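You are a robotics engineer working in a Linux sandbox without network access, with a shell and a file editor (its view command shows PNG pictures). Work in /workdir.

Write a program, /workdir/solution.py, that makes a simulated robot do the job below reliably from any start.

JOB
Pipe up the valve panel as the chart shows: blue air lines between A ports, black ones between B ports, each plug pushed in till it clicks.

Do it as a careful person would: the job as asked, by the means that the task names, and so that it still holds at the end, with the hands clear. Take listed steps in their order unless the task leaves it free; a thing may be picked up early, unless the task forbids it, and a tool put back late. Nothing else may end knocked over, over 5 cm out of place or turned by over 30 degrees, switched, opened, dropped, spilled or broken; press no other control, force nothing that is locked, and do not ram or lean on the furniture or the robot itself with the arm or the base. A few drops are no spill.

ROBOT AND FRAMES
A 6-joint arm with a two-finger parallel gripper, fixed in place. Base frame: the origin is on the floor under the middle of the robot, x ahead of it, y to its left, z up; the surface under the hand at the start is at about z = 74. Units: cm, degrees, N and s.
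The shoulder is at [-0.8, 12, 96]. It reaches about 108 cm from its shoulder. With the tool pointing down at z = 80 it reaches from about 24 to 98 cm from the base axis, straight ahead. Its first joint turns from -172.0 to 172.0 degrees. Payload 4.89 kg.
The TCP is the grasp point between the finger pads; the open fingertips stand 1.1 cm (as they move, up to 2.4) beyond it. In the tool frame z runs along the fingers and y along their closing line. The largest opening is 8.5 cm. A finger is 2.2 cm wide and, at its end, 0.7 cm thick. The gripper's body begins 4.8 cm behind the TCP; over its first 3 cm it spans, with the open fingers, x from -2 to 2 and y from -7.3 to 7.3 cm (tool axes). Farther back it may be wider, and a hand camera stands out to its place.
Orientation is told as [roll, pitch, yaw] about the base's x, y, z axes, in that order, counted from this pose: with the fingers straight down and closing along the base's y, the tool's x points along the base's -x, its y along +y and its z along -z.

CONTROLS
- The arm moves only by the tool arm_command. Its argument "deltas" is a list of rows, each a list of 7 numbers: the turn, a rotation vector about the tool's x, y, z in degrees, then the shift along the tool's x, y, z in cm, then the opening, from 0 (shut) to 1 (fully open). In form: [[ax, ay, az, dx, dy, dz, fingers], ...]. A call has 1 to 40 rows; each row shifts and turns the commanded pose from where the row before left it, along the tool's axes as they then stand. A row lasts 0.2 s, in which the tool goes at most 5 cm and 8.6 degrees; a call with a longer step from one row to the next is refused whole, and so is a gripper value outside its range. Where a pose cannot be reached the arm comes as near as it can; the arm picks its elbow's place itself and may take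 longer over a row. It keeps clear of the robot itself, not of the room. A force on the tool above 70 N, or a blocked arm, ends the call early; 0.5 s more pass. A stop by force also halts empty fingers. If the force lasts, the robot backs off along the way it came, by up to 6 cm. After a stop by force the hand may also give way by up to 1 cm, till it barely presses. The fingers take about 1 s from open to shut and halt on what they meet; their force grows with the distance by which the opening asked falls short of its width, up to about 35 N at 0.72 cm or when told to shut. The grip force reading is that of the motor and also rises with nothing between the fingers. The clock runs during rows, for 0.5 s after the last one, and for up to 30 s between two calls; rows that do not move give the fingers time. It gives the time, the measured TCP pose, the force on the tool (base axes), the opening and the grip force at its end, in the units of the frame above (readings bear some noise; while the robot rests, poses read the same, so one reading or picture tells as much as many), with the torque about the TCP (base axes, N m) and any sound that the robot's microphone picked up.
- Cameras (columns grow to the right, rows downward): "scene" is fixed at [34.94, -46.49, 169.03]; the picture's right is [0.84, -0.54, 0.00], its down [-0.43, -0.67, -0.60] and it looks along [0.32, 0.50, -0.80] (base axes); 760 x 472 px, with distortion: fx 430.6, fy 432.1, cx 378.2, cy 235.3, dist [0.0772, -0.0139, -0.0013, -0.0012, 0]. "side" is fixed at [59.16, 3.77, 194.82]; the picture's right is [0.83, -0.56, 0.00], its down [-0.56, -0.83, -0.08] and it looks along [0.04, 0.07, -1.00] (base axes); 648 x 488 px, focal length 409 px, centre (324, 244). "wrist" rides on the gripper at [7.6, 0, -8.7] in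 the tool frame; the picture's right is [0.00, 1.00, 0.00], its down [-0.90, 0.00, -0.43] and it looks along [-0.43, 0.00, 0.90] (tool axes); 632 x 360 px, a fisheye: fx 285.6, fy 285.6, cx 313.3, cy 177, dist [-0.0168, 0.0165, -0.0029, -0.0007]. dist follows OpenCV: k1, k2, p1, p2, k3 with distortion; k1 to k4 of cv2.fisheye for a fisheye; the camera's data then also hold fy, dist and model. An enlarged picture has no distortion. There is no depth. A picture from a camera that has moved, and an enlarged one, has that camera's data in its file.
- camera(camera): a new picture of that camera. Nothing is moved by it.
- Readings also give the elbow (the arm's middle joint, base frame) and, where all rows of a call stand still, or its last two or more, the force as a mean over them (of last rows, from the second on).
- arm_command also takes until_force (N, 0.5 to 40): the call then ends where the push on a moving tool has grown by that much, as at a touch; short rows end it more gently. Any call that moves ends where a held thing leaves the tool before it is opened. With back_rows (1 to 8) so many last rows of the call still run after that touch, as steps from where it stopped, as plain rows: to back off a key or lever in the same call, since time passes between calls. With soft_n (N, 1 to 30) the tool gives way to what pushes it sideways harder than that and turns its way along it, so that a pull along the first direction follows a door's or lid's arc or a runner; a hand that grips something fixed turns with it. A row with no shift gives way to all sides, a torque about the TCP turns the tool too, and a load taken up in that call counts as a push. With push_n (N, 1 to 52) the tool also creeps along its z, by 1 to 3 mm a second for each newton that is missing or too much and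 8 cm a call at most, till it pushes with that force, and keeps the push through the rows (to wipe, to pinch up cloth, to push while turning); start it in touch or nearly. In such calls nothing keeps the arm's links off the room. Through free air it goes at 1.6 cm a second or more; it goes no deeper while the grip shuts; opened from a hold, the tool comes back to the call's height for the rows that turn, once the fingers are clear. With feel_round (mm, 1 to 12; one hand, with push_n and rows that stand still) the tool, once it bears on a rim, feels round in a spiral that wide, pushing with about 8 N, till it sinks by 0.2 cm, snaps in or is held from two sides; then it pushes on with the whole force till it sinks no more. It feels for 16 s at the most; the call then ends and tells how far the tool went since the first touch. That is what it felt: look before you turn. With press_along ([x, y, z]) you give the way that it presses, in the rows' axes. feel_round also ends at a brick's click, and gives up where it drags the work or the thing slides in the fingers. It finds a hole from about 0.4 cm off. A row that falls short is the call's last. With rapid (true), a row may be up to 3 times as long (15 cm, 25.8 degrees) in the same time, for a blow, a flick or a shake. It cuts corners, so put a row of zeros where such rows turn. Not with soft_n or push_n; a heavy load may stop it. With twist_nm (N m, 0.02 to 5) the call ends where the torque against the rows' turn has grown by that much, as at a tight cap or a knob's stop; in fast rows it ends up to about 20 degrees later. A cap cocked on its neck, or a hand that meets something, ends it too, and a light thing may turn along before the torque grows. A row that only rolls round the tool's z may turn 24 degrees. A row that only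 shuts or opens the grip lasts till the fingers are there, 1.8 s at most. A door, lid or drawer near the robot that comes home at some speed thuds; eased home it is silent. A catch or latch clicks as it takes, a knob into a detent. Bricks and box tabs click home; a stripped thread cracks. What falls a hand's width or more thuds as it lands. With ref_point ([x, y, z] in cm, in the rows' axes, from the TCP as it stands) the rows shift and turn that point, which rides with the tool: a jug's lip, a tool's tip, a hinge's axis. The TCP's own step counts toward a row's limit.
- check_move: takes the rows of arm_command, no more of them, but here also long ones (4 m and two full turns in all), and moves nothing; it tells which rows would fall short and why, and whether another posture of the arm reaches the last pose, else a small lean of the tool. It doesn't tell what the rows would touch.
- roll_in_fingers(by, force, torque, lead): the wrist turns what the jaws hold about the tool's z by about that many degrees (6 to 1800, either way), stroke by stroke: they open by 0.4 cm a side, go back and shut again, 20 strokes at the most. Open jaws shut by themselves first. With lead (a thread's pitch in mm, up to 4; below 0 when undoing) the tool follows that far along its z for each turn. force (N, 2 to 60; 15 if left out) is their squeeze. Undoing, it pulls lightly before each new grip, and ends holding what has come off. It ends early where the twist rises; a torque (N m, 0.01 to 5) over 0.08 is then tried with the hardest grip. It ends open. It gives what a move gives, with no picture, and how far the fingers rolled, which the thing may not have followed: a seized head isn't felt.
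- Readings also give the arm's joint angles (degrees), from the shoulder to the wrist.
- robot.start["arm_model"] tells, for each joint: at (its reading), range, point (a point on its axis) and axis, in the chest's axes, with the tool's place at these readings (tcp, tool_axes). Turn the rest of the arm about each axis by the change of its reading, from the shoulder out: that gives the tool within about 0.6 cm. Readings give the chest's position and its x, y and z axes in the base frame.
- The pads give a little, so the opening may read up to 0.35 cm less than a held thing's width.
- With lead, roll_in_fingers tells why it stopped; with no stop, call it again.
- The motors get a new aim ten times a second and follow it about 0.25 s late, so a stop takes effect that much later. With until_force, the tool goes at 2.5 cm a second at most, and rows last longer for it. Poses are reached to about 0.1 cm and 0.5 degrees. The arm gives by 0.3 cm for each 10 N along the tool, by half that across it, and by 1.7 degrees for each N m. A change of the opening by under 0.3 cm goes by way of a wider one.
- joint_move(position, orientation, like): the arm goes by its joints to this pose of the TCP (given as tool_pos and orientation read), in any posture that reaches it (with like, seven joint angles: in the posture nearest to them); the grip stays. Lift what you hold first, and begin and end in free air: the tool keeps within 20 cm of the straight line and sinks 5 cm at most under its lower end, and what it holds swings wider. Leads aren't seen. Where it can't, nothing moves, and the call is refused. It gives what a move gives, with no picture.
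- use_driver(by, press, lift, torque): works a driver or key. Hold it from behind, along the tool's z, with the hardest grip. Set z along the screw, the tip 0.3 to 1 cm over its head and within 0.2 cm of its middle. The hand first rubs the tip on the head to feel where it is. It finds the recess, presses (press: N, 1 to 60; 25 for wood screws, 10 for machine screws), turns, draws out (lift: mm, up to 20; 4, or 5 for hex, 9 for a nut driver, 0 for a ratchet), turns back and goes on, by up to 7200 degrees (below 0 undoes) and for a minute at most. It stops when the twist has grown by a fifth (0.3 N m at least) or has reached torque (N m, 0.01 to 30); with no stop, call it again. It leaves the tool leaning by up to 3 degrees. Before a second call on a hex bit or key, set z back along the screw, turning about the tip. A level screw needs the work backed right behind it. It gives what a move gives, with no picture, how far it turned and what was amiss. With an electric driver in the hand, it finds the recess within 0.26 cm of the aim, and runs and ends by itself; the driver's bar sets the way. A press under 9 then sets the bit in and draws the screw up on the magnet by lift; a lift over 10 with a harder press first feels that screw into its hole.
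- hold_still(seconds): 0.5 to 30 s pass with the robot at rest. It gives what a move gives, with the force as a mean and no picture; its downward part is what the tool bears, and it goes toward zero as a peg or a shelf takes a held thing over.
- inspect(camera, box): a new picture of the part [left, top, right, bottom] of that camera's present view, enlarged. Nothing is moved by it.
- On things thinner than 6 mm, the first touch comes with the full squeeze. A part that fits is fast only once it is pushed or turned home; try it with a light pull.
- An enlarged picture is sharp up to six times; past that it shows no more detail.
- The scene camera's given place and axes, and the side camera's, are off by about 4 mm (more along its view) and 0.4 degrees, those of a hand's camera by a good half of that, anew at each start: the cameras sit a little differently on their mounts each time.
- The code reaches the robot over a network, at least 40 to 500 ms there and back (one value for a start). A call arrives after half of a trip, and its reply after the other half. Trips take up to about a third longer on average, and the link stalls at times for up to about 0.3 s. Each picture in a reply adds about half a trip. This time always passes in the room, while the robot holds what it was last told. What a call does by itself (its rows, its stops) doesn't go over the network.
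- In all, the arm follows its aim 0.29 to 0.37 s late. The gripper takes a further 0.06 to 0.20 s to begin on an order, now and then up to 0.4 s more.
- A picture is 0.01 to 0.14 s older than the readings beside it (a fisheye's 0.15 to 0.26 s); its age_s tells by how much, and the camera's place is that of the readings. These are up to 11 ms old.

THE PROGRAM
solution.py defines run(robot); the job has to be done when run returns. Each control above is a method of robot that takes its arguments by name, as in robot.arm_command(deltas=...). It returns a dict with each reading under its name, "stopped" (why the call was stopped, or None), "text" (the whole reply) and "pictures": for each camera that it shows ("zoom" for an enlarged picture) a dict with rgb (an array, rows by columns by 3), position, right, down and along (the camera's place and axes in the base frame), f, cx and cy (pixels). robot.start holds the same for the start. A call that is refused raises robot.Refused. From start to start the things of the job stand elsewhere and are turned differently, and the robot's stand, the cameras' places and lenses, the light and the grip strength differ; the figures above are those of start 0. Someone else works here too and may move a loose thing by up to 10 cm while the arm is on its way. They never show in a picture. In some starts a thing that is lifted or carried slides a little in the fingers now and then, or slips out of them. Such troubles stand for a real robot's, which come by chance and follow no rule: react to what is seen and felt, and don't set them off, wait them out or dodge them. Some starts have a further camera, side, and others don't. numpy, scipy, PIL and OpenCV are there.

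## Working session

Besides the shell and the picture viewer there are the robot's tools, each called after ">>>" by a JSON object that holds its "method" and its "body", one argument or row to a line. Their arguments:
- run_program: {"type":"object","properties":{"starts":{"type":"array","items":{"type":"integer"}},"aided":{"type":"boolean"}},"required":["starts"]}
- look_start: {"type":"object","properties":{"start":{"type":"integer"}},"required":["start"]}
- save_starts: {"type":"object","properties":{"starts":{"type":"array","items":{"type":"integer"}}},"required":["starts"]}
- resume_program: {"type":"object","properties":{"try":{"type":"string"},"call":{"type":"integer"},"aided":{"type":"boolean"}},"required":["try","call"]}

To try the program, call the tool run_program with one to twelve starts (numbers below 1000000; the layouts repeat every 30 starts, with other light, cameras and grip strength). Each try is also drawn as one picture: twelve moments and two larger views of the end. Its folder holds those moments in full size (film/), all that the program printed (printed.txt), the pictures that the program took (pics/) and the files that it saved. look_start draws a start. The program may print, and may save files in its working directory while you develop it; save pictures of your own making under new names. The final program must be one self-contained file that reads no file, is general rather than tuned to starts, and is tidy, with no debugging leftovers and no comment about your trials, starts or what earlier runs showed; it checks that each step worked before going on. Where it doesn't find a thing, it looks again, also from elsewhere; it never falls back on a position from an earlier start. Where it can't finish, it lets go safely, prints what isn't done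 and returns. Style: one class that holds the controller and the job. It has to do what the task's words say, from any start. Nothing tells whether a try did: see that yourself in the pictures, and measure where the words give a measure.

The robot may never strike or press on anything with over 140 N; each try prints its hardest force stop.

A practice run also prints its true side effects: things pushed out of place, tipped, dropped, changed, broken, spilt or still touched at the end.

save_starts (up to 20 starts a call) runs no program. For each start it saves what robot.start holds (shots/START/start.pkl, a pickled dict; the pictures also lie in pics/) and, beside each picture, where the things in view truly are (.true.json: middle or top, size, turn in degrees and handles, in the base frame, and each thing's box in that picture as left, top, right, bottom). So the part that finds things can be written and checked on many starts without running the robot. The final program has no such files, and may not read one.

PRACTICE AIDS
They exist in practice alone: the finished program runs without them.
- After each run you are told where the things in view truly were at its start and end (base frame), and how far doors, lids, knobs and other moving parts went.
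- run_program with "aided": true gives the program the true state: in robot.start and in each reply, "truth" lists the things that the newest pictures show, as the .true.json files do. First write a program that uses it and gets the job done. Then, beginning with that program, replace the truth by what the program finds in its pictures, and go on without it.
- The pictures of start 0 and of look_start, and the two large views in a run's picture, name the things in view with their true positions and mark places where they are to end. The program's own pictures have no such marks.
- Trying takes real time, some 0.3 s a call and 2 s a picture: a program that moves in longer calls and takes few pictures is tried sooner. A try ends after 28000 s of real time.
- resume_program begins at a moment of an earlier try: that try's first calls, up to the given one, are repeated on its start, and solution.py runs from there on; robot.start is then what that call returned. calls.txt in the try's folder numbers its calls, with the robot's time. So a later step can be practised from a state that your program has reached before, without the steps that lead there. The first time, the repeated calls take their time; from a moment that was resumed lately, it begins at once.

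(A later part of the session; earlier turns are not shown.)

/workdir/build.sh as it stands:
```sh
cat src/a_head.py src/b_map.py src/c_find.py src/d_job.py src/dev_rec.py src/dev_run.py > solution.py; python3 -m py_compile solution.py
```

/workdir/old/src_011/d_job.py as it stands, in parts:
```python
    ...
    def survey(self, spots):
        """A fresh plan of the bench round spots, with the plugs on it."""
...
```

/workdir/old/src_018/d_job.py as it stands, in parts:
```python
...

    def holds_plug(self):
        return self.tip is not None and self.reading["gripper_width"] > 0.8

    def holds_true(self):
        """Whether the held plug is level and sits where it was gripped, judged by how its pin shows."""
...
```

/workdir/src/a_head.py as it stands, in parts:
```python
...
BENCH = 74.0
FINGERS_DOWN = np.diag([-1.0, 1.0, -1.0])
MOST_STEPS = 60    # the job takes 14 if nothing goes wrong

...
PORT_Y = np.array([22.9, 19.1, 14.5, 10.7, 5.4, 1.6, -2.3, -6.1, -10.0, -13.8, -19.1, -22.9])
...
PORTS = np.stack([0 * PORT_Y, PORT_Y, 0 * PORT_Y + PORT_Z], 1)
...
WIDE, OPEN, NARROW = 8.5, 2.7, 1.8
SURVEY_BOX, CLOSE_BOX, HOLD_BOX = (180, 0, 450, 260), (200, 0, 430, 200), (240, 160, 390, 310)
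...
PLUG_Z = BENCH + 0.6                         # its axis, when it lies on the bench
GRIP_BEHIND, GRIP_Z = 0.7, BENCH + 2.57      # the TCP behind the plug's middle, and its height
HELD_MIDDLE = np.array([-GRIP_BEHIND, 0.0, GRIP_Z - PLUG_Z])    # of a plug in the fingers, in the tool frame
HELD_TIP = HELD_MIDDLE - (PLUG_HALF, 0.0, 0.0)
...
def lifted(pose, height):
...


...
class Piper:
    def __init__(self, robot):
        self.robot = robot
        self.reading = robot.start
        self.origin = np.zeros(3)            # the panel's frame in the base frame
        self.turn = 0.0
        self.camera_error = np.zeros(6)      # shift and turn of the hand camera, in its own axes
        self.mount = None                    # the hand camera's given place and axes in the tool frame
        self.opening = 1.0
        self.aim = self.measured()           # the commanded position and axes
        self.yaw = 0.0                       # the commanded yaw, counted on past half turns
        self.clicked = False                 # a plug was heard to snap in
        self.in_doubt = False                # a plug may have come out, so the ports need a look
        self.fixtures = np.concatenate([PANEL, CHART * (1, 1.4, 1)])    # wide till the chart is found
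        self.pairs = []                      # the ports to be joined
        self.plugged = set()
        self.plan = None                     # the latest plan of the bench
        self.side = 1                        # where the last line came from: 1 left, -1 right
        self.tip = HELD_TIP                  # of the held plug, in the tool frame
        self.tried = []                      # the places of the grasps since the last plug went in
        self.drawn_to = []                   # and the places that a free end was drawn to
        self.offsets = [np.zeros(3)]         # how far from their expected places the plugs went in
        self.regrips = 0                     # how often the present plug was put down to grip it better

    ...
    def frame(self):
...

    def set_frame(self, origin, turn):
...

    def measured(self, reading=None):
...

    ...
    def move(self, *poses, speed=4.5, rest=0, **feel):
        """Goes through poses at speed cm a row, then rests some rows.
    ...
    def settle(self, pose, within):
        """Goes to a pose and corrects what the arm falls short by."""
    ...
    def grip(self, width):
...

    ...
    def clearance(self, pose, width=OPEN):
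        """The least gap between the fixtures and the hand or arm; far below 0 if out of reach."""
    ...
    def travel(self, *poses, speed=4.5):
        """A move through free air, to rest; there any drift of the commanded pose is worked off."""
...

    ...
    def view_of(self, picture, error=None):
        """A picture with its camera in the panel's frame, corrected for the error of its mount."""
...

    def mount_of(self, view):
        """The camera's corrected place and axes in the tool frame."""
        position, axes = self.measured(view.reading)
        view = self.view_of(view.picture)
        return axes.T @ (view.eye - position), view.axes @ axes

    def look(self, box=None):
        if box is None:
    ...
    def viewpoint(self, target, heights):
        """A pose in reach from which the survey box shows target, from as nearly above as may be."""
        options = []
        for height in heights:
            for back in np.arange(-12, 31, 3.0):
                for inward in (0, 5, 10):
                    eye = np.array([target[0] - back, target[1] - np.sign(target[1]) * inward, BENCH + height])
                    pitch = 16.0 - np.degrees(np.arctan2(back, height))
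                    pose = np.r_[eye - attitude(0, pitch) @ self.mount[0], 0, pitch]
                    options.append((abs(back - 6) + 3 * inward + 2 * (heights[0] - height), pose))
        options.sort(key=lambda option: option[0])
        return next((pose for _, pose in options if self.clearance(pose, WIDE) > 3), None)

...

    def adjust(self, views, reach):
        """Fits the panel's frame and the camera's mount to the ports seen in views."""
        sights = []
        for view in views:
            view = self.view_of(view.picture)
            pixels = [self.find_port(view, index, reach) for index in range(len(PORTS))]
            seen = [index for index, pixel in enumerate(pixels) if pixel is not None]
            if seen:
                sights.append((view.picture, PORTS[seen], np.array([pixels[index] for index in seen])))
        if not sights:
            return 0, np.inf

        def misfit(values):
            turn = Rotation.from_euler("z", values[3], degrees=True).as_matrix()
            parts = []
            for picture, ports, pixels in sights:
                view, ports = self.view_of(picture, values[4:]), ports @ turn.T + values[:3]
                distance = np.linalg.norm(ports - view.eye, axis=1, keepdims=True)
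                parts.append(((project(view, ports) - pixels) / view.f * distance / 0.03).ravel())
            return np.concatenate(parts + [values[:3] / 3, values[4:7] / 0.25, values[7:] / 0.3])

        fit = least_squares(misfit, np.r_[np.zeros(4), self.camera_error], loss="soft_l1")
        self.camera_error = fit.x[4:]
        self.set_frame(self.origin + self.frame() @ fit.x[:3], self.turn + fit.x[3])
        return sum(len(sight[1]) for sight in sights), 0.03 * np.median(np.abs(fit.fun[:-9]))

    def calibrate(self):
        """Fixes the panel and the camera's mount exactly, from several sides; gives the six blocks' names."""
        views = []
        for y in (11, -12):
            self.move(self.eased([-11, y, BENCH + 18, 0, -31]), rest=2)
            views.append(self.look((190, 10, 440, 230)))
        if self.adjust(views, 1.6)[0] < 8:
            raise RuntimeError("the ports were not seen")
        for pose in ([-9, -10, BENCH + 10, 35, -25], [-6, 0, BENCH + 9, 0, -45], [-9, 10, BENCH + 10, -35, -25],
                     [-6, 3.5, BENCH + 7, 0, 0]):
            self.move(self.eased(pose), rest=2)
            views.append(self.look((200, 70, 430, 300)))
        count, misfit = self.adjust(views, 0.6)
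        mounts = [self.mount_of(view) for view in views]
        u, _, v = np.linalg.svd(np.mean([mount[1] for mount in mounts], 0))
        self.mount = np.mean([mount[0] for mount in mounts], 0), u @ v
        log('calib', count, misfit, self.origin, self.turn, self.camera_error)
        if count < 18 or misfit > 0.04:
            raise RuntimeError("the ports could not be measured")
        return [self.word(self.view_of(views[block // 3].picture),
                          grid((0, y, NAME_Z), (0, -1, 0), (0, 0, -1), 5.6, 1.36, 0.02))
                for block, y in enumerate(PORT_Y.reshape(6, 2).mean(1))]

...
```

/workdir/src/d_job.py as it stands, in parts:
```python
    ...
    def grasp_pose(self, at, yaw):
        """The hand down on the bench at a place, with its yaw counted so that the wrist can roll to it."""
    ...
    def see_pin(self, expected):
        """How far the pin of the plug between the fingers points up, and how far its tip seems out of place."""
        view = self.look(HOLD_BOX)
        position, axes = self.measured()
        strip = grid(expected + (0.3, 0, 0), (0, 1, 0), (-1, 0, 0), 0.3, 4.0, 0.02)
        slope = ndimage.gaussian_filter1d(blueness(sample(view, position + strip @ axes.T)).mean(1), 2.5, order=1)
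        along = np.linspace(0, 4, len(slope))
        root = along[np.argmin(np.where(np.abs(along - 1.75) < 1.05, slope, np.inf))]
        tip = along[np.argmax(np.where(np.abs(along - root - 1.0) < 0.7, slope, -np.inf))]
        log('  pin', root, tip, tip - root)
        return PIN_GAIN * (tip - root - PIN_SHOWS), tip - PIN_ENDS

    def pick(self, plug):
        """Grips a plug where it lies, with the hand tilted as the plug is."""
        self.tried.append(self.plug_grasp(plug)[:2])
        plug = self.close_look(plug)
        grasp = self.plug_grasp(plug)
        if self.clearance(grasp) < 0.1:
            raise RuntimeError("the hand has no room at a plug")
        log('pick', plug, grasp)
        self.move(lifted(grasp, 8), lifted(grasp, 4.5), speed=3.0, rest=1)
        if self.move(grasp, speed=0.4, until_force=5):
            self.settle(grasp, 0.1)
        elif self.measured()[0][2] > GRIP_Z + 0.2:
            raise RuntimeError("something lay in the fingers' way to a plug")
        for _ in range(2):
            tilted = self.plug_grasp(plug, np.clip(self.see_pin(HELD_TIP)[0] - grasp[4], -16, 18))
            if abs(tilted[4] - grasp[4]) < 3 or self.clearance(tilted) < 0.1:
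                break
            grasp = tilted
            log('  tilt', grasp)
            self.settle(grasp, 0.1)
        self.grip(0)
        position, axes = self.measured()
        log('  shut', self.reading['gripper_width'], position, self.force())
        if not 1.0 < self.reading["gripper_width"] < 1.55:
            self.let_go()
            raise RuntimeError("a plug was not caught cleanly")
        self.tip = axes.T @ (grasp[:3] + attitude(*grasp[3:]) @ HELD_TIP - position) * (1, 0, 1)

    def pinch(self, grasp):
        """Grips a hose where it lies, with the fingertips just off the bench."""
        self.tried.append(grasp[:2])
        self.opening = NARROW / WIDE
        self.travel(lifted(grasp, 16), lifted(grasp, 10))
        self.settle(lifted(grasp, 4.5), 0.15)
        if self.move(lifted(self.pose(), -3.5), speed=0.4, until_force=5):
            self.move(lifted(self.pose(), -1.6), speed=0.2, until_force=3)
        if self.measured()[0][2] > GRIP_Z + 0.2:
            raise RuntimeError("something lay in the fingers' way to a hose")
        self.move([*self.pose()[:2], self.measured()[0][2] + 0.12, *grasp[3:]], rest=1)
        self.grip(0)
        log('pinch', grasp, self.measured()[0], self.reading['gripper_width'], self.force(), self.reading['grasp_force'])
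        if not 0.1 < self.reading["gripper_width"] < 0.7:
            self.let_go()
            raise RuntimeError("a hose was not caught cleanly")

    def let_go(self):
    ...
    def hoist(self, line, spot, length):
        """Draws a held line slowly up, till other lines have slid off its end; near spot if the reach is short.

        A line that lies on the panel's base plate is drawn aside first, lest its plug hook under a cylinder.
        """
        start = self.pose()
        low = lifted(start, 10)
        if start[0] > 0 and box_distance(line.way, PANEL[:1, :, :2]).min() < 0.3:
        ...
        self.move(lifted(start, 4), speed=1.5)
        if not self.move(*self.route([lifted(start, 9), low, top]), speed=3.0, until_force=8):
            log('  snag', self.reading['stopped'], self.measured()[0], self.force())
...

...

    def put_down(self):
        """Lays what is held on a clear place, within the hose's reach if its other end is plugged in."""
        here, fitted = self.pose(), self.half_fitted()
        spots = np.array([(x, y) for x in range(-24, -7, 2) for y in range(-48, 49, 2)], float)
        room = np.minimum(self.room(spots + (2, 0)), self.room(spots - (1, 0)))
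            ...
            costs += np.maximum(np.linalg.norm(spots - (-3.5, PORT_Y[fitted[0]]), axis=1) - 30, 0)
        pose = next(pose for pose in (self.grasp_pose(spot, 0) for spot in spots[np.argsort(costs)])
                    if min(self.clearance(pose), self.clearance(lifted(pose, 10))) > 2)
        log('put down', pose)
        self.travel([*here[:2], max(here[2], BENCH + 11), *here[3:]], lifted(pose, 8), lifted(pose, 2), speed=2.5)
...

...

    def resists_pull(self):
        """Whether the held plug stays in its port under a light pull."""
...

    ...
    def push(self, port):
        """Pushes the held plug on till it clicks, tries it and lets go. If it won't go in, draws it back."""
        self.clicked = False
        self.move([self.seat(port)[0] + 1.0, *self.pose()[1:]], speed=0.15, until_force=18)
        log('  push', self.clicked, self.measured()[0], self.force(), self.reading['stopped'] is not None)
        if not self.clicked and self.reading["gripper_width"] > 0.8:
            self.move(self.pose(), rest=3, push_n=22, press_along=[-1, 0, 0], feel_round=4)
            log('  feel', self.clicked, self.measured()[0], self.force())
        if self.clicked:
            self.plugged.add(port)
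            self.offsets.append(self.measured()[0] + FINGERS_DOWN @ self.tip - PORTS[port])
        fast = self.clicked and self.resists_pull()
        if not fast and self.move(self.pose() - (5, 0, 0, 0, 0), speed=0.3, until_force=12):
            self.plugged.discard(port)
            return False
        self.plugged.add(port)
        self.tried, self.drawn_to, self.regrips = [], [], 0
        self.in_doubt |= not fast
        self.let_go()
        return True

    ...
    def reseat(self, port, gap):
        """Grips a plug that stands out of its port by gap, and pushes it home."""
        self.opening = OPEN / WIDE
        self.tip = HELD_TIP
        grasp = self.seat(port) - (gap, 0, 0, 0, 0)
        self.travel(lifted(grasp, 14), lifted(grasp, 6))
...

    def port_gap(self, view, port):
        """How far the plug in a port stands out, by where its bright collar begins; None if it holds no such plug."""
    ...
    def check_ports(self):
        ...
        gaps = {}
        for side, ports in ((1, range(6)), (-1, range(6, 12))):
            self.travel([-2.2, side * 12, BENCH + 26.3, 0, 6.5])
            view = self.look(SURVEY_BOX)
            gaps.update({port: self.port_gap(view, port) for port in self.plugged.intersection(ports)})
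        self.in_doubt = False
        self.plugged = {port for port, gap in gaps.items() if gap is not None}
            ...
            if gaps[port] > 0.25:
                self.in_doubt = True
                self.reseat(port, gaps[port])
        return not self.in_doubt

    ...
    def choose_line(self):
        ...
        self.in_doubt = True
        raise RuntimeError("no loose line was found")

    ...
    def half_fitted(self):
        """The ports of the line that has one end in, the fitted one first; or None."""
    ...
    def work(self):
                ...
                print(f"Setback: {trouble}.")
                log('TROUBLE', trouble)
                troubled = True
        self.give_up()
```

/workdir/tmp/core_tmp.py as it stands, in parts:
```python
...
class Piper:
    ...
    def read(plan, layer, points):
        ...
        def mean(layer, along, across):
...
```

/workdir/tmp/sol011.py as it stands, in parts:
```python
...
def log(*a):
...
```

```bash
cd /workdir && cp -r src old/src_021 && python3 - <<'EOF'
def sub(f, a, b):
    s = open(f).read(); assert s.count(a) == 1, (f, a, s.count(a)); open(f, 'w').write(s.replace(a, b))
A,D='src/a_head.py','src/d_job.py'
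sub(A,'''GRIP_BEHIND, GRIP_Z = 0.7, BENCH + 2.57      # the TCP behind the plug's middle, and its height
''','''TOUCH_Z = BENCH + 2.42                       # the TCP, when the nearly shut fingers touch the bench
GRIP_BEHIND, GRIP_Z = 0.7, TOUCH_Z + 0.12    # the TCP behind the plug's middle, and its height
''')
sub(A,"the hand camera's given place and axes in the tool frame","the hand camera's place in the tool frame")
sub(A,'''    def mount_of(self, view):
        """The camera's corrected place and axes in the tool frame."""
        position, axes = self.measured(view.reading)
        view = self.view_of(view.picture)
        return axes.T @ (view.eye - position), view.axes @ axes

''','')
sub(A,'@ self.mount[0], 0','@ self.mount, 0')
sub(A,'''    def adjust(self, views, reach):
        """Fits the panel's frame and the camera's mount to the ports seen in views."""''','''    def adjust(self, views, reach, slack=3.0):
        """Fits the panel's frame and the camera's mount to the ports seen in views; slack is that of the height."""''')
sub(A,'[values[:3] / 3, ','[values[:3] / (3, 3, slack), ')
sub(A,'''        count, misfit = self.adjust(views, 0.6)
        mounts = [self.mount_of(view) for view in views]
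        u, _, v = np.linalg.svd(np.mean([mount[1] for mount in mounts], 0))
        self.mount = np.mean([mount[0] for mount in mounts], 0), u @ v
        log('calib', count, misfit, self.origin, self.turn, self.camera_error)
        if count < 18 or misfit > 0.04:
            raise RuntimeError("the ports could not be measured")
''','''        position, axes = self.measured()
        self.mount = axes.T @ (views[-1].eye - position)
        count, misfit = self.adjust(views, 0.6)
        log('first fit', count, misfit, self.origin, self.turn, self.camera_error)
        if count < 18 or misfit > 0.04:
            raise RuntimeError("the ports could not be measured")
        self.feel_bench()
        self.adjust(views, 0.6, slack=0.003)
        log('calib', count, misfit, self.origin, self.turn, self.camera_error)
''')
sub(A,'''    def calibrate(self):
''','''    def feel_bench(self):
        """Sets the frame's height by a touch on a clear place, since a plug is gripped just above the bench."""
        self.survey([(-14, 0)])
        error = self.touch_down(self.clear_place()) - TOUCH_Z
        self.move(lifted(self.pose(), 10), speed=3.0)
        log('bench', error)
        if abs(error) > 0.35:
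            raise RuntimeError("the bench was not felt where it was seen")
        self.set_frame(self.origin + (0, 0, error), self.turn)

    def calibrate(self):
''')
sub(D,'''    def pinch(self, grasp):
        """Grips a hose where it lies, with the fingertips just off the bench."""
        self.tried.append(grasp[:2])
        self.opening = NARROW / WIDE
        self.travel(lifted(grasp, 16), lifted(grasp, 10))
        self.settle(lifted(grasp, 4.5), 0.15)
        if self.move(lifted(self.pose(), -3.5), speed=0.4, until_force=5):
            self.move(lifted(self.pose(), -1.6), speed=0.2, until_force=3)
        if self.measured()[0][2] > GRIP_Z + 0.2:
            raise RuntimeError("something lay in the fingers' way to a hose")
        self.move([*self.pose()[:2], self.measured()[0][2] + 0.12, *grasp[3:]], rest=1)
''','''    def touch_down(self, grasp):
        """Lowers the nearly shut fingers at a grasp till they touch; gives the TCP's height there."""
        self.opening = NARROW / WIDE
        self.travel(lifted(grasp, 16), lifted(grasp, 10))
        self.settle(lifted(grasp, 4.5), 0.15)
        if self.move(lifted(self.pose(), -3.5), speed=0.4, until_force=5):
            self.move(lifted(self.pose(), -1.6), speed=0.2, until_force=3)
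        return self.measured()[0][2]

    def pinch(self, grasp):
        """Grips a hose where it lies, with the fingertips just off the bench."""
        self.tried.append(grasp[:2])
        height = self.touch_down(grasp)
        if height > TOUCH_Z + 0.35:
            raise RuntimeError("something lay in the fingers' way to a hose")
        self.move([*self.pose()[:2], height + 0.12, *grasp[3:]], rest=1)
''')
sub(D,'''            self.settle(grasp, 0.1)
        elif''','''            self.settle(grasp, 0.07)
        elif''')
sub(D,'''            log('  tilt', grasp)
            self.settle(grasp, 0.1)''','''            log('  tilt', grasp)
            self.settle(grasp, 0.07)''')
sub(D,'speed=3.0, until_force=8):','speed=3.0, until_force=5):')
sub(D,'''    def put_down(self):
        """Lays what is held on a clear place, within the hose's reach if its other end is plugged in."""
        here, fitted = self.pose(), self.half_fitted()
''','''    def clear_place(self):
        """The hand down on a clear place nearby, within the hose's reach if a line has one end in."""
        here, fitted = self.pose(), self.half_fitted()
''')
sub(D,'''        pose = next(pose for pose in (self.grasp_pose(spot, 0) for spot in spots[np.argsort(costs)])
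                    if min(self.clearance(pose), self.clearance(lifted(pose, 10))) > 2)
        log''','''        return next(pose for pose in (self.grasp_pose(spot, 0) for spot in spots[np.argsort(costs)])
                    if min(self.clearance(pose), self.clearance(lifted(pose, 10))) > 2)

    def put_down(self):
        """Lays what is held on the bench."""
        here, pose = self.pose(), self.clear_place()
        log''')
sub(D,'''        """Pushes the held plug on till it clicks, tries it and lets go. If it won't go in, draws it back."""
        self.clicked = False
''','''        """Pushes the held plug on till it clicks, tries it and lets go. If it won't go in, draws it back.

        The port counts as taken until the plug is felt or seen to be out of it.
        """
        self.plugged.add(port)
        self.clicked = False
''')
sub(D,'''        if not self.clicked and self.reading["gripper_width"] > 0.8:''','''        if not self.clicked and self.holds_plug():''')
sub(D,'''        if self.clicked:
            self.plugged.add(port)
            self.offsets.append(self.measured()[0] + FINGERS_DOWN @ self.tip - PORTS[port])
        fast = self.clicked and self.resists_pull()
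        if not fast and self.move(self.pose() - (5, 0, 0, 0, 0), speed=0.3, until_force=12):
            self.plugged.discard(port)
            return False
        self.plugged.add(port)
        self.tried, self.drawn_to, self.regrips = [], [], 0
        self.in_doubt |= not fast
        self.let_go()
''','''        offset = self.measured()[0] + FINGERS_DOWN @ self.tip - PORTS[port]
        if self.clicked and self.holds_plug() and self.resists_pull():
            self.offsets.append(offset)
            self.tried, self.drawn_to, self.regrips = [], [], 0
        elif self.holds_plug() and self.move(self.pose() - (5, 0, 0, 0, 0), speed=0.3, until_force=12):
            self.plugged.discard(port)
            return False
        else:
            self.in_doubt = True
        self.let_go()
''')
sub(D,'''    def resists_pull(self):''','''    def holds_plug(self):
        return 1.0 < self.reading["gripper_width"] < 1.55

    def resists_pull(self):''')
sub(D,'''        if not 1.0 < self.reading["gripper_width"] < 1.55:
            self.let_go()''','''        if not self.holds_plug():
            self.let_go()''')
sub(D,'''        """Grips a plug that stands out of its port by gap, and pushes it home."""
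        self.opening = OPEN / WIDE
        self.tip = HELD_TIP
''','''        """Grips a plug that stands out of its port by gap, deep in the fingers, and pushes it home."""
        self.opening = OPEN / WIDE
        self.tip = HELD_TIP - (0, 0, 0.4)
''')
sub(D,'''        self.grip(0)
        if not self.push(port):
            self.put_down()
''','''        self.grip(0)
        if not self.holds_plug():
            self.let_go()
            raise RuntimeError("a plug that stands out was not caught cleanly")
        if not self.push(port):
            self.put_down()
''')
sub(D,'''        for side, ports in ((1, range(6)), (-1, range(6, 12))):
            self.travel([-2.2, side * 12, BENCH + 26.3, 0, 6.5])
            view = self.look(SURVEY_BOX)
            gaps.update({port: self.port_gap(view, port) for port in self.plugged.intersection(ports)})
''','''        for side in (1, -1):
            ports = [port for port in self.plugged if side * PORT_Y[port] > 0]
            if ports:
                self.travel([-2.2, side * 12, BENCH + 26.3, 0, 6.5])
                view = self.look(SURVEY_BOX)
                gaps.update({port: self.port_gap(view, port) for port in ports})
''')
sub(D,'''        self.in_doubt = True
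        raise RuntimeError("no loose line was found")''','''        raise RuntimeError("no loose line was found")''')
sub(D,'''                log('TROUBLE', trouble)
                troubled = True
''','''                log('TROUBLE', trouble)
                troubled = self.in_doubt = True
''')
EOF
sh build.sh; sed -n '/def push/,/def port_gap/p' src/d_job.py; grep -h ' shut ' runs/0{18,20,21}_*/log.txt | awk '{print $4}' | sort -n | uniq -c | head -30; grep -h ' pre ' runs/0{18,20,21}_*/log.txt | awk '{print $NF}' | sort -n | uniq -c | head
```

```text
    def push(self, port):
        """Pushes the held plug on till it clicks, tries it and lets go. If it won't go in, draws it back.

        The port counts as taken until the plug is felt or seen to be out of it.
        """
        self.plugged.add(port)
        self.clicked = False
        self.move([self.seat(port)[0] + 1.0, *self.pose()[1:]], speed=0.15, until_force=18)
        log('  push', self.clicked, self.measured()[0], self.force(), self.reading['stopped'] is not None)
        if not self.clicked and self.holds_plug():
            self.move(self.pose(), rest=3, push_n=22, press_along=[-1, 0, 0], feel_round=4)
            log('  feel', self.clicked, self.measured()[0], self.force())
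        offset = self.measured()[0] + FINGERS_DOWN @ self.tip - PORTS[port]
        if self.clicked and self.holds_plug() and self.resists_pull():
            self.offsets.append(offset)
            self.tried, self.drawn_to, self.regrips = [], [], 0
        elif self.holds_plug() and self.move(self.pose() - (5, 0, 0, 0, 0), speed=0.3, until_force=12):
            self.plugged.discard(port)
            return False
        else:
            self.in_doubt = True
        self.let_go()
        return True

    def insert(self, port):
        """Brings the held plug to a port and pushes it in; lays it down if it sits badly in the hand."""
        seat = self.seat(port)
        self.travel(seat + (-7, 0, 7, 0, 0), seat + (-7, 0, 1, 0, 0), speed=2.5)
        tilt, shift = self.see_pin(self.tip)
        log('  hold', tilt, shift)
        if (abs(tilt) < 5 and abs(shift) < 0.36) or self.regrips % 3 == 2:
            self.settle(seat - (PIN_LENGTH + 0.5, 0, 0, 0, 0), 0.06)
            log('  pre', port, seat, self.measured()[0], self.reading['gripper_width'])
            if self.push(port):
                return
        self.regrips += 1
        self.put_down()

    def reseat(self, port, gap):
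        """Grips a plug that stands out of its port by gap, deep in the fingers, and pushes it home."""
        self.opening = OPEN / WIDE
        self.tip = HELD_TIP - (0, 0, 0.4)
        grasp = self.seat(port) - (gap, 0, 0, 0, 0)
        self.travel(lifted(grasp, 14), lifted(grasp, 6))
        self.settle(grasp, 0.06)
        self.grip(0)
        if not self.holds_plug():
            self.let_go()
            raise RuntimeError("a plug that stands out was not caught cleanly")
        if not self.push(port):
            self.put_down()

    def port_gap(self, view, port):
      7 0.0
      1 1.17
      1 1.19
      2 1.2
      1 1.24
      2 1.25
      1 1.26
      1 1.27
      2 1.28
      1 1.29
      2 1.31
      2 1.32
      2 1.33
      1 1.34
      3 1.35
      7 1.36
     14 1.37
     59 1.38
     99 1.39
    111 1.4
     88 1.41
     37 1.42
     13 1.43
      2 1.44
      1 1.45
      2 1.17
      1 1.18
      2 1.19
      2 1.2
      1 1.21
      1 1.22
      2 1.23
      2 1.25
      2 1.26
      2 1.27
```

```bash
cd /workdir && python3 - <<'EOF'
def sub(f, a, b):
    s = open(f).read(); assert s.count(a) == 1, (f, a, s.count(a)); open(f, 'w').write(s.replace(a, b))
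A,D='src/a_head.py','src/d_job.py'
sub(D,'''        elif self.holds_plug() and self.move(self.pose() - (5, 0, 0, 0, 0), speed=0.3, until_force=12):
            self.plugged.discard(port)
            return False
        else:
            self.in_doubt = True
''','''        else:
            free = self.holds_plug() and self.move(self.pose() - (5, 0, 0, 0, 0), speed=0.3, until_force=12)
            if free and self.holds_plug():
                self.plugged.discard(port)
                return False
            self.in_doubt = True
''')
sub(A,'MOST_STEPS = 60 ','MOST_STEPS = 80 ')
EOF
sh build.sh; cat t15.py | head -60; python3 -m pyflakes solution.py 2>&1 | head
```

```text
from replay import *
import t6,json,itertools
from scipy.spatial.transform import Rotation
m=core('src/a_head.py','src/b_map.py','src/c_find.py','src/d_job.py',quiet=True); m.dump=lambda *a:None; m.dev_scene=lambda p:None
p0,V=t6.setup('010_start4')
for d in (1,4,7,11,16,22,26,21):
    q,_=t6.setup(f'010_start{d}'); q.__class__=m.Piper; print(d,q.hub(),q.turn)
class Kin:
    Refused=type('R',(Exception,),{})
    def __init__(s,start): s.start=start; s.p=np.array(start['tool_pos']); s.R=m.FINGERS_DOWN.copy(); s.bad=[]; s.n=[]
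    def arm_command(s,deltas,**k):
        assert len(deltas)<=40; s.n.append(len(deltas))
        for r in deltas:
            assert np.linalg.norm(r[:3])<8.6 and np.linalg.norm(r[3:6])<5,r
            s.p=s.p+s.R@r[3:6]; s.R=s.R@Rotation.from_rotvec(r[:3],degrees=True).as_matrix()
            P=s.piper; pos=P.frame().T@(s.p-P.origin); ax=P.frame().T@s.R
            pose=np.array([*pos,np.degrees(np.arctan2(-ax[0,1],ax[1,1])),np.degrees(np.arctan2(ax[2,0],-ax[2,2]))])
            c=P.clearance(pose,8.5*r[6])
            if c<0.3: s.bad.append((round(c,1),pose.round(0)))
        return dict(tool_pos=s.p,orientation=Rotation.from_matrix(s.R@m.FINGERS_DOWN).as_euler('xyz',degrees=True),stopped=None,gripper_width=1.4,force=[0,0,0])
if __name__=='__main__':
  for dist,turn,y in itertools.product((51.5,62),(-45,0,45),(0,)):
    k=Kin(p0.robot.start); p=m.Piper(k); k.piper=p; p.mount=p0.mount
    p.set_frame([*(np.array([6,0])+dist*m.heading(turn)),0],turn); p.fixtures=np.concatenate([m.PANEL,m.CHART+(0,4,0)])
    p.move([-12,0,100,0,0]); k.bad=[]
    print('==',dist,turn)
    for s in [*m.LEFT_SIDE,*(m.LEFT_SIDE*(1,-1)),*m.WHOLE_BENCH]+[(-15,y) for y in (-20,-8,0,4,11,20)]:
        v=p.viewpoint(s,(42,38,34,30))
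        if v is None: print('none',s); continue
        eye=v[:3]+m.attitude(*v[3:])@p.mount[0]
        if np.linalg.norm(eye[:2]-s)>13 or eye[2]<112: print('  far',s,eye,v[4])
        p.travel(v)
        if k.bad: print('   bad travel',s,len(k.bad),k.bad[len(k.bad)//2]); k.bad=[]
    p.opening=0
    for g,spot,side in (((15,40,76.5,20,0),(-18,17),1),((19,-24,76.5,0,0),(-18,-30),-1),((5,45,76.5,-30,0),(-15,-12),-1),((0,-33,76.5,-30,0),(-21,14),1),((-18,30,76.5,90,0),(-21,33),1)):
        p.move(g); k.bad=[]; k.n=[]
        p.lay_out(np.array(spot,float),side,m.LINE_LENGTH,0.5)
        print(g,k.n,p.pose(),len(k.bad),k.bad[len(k.bad)//2:][:1])
python3.13: No module named pyflakes
```

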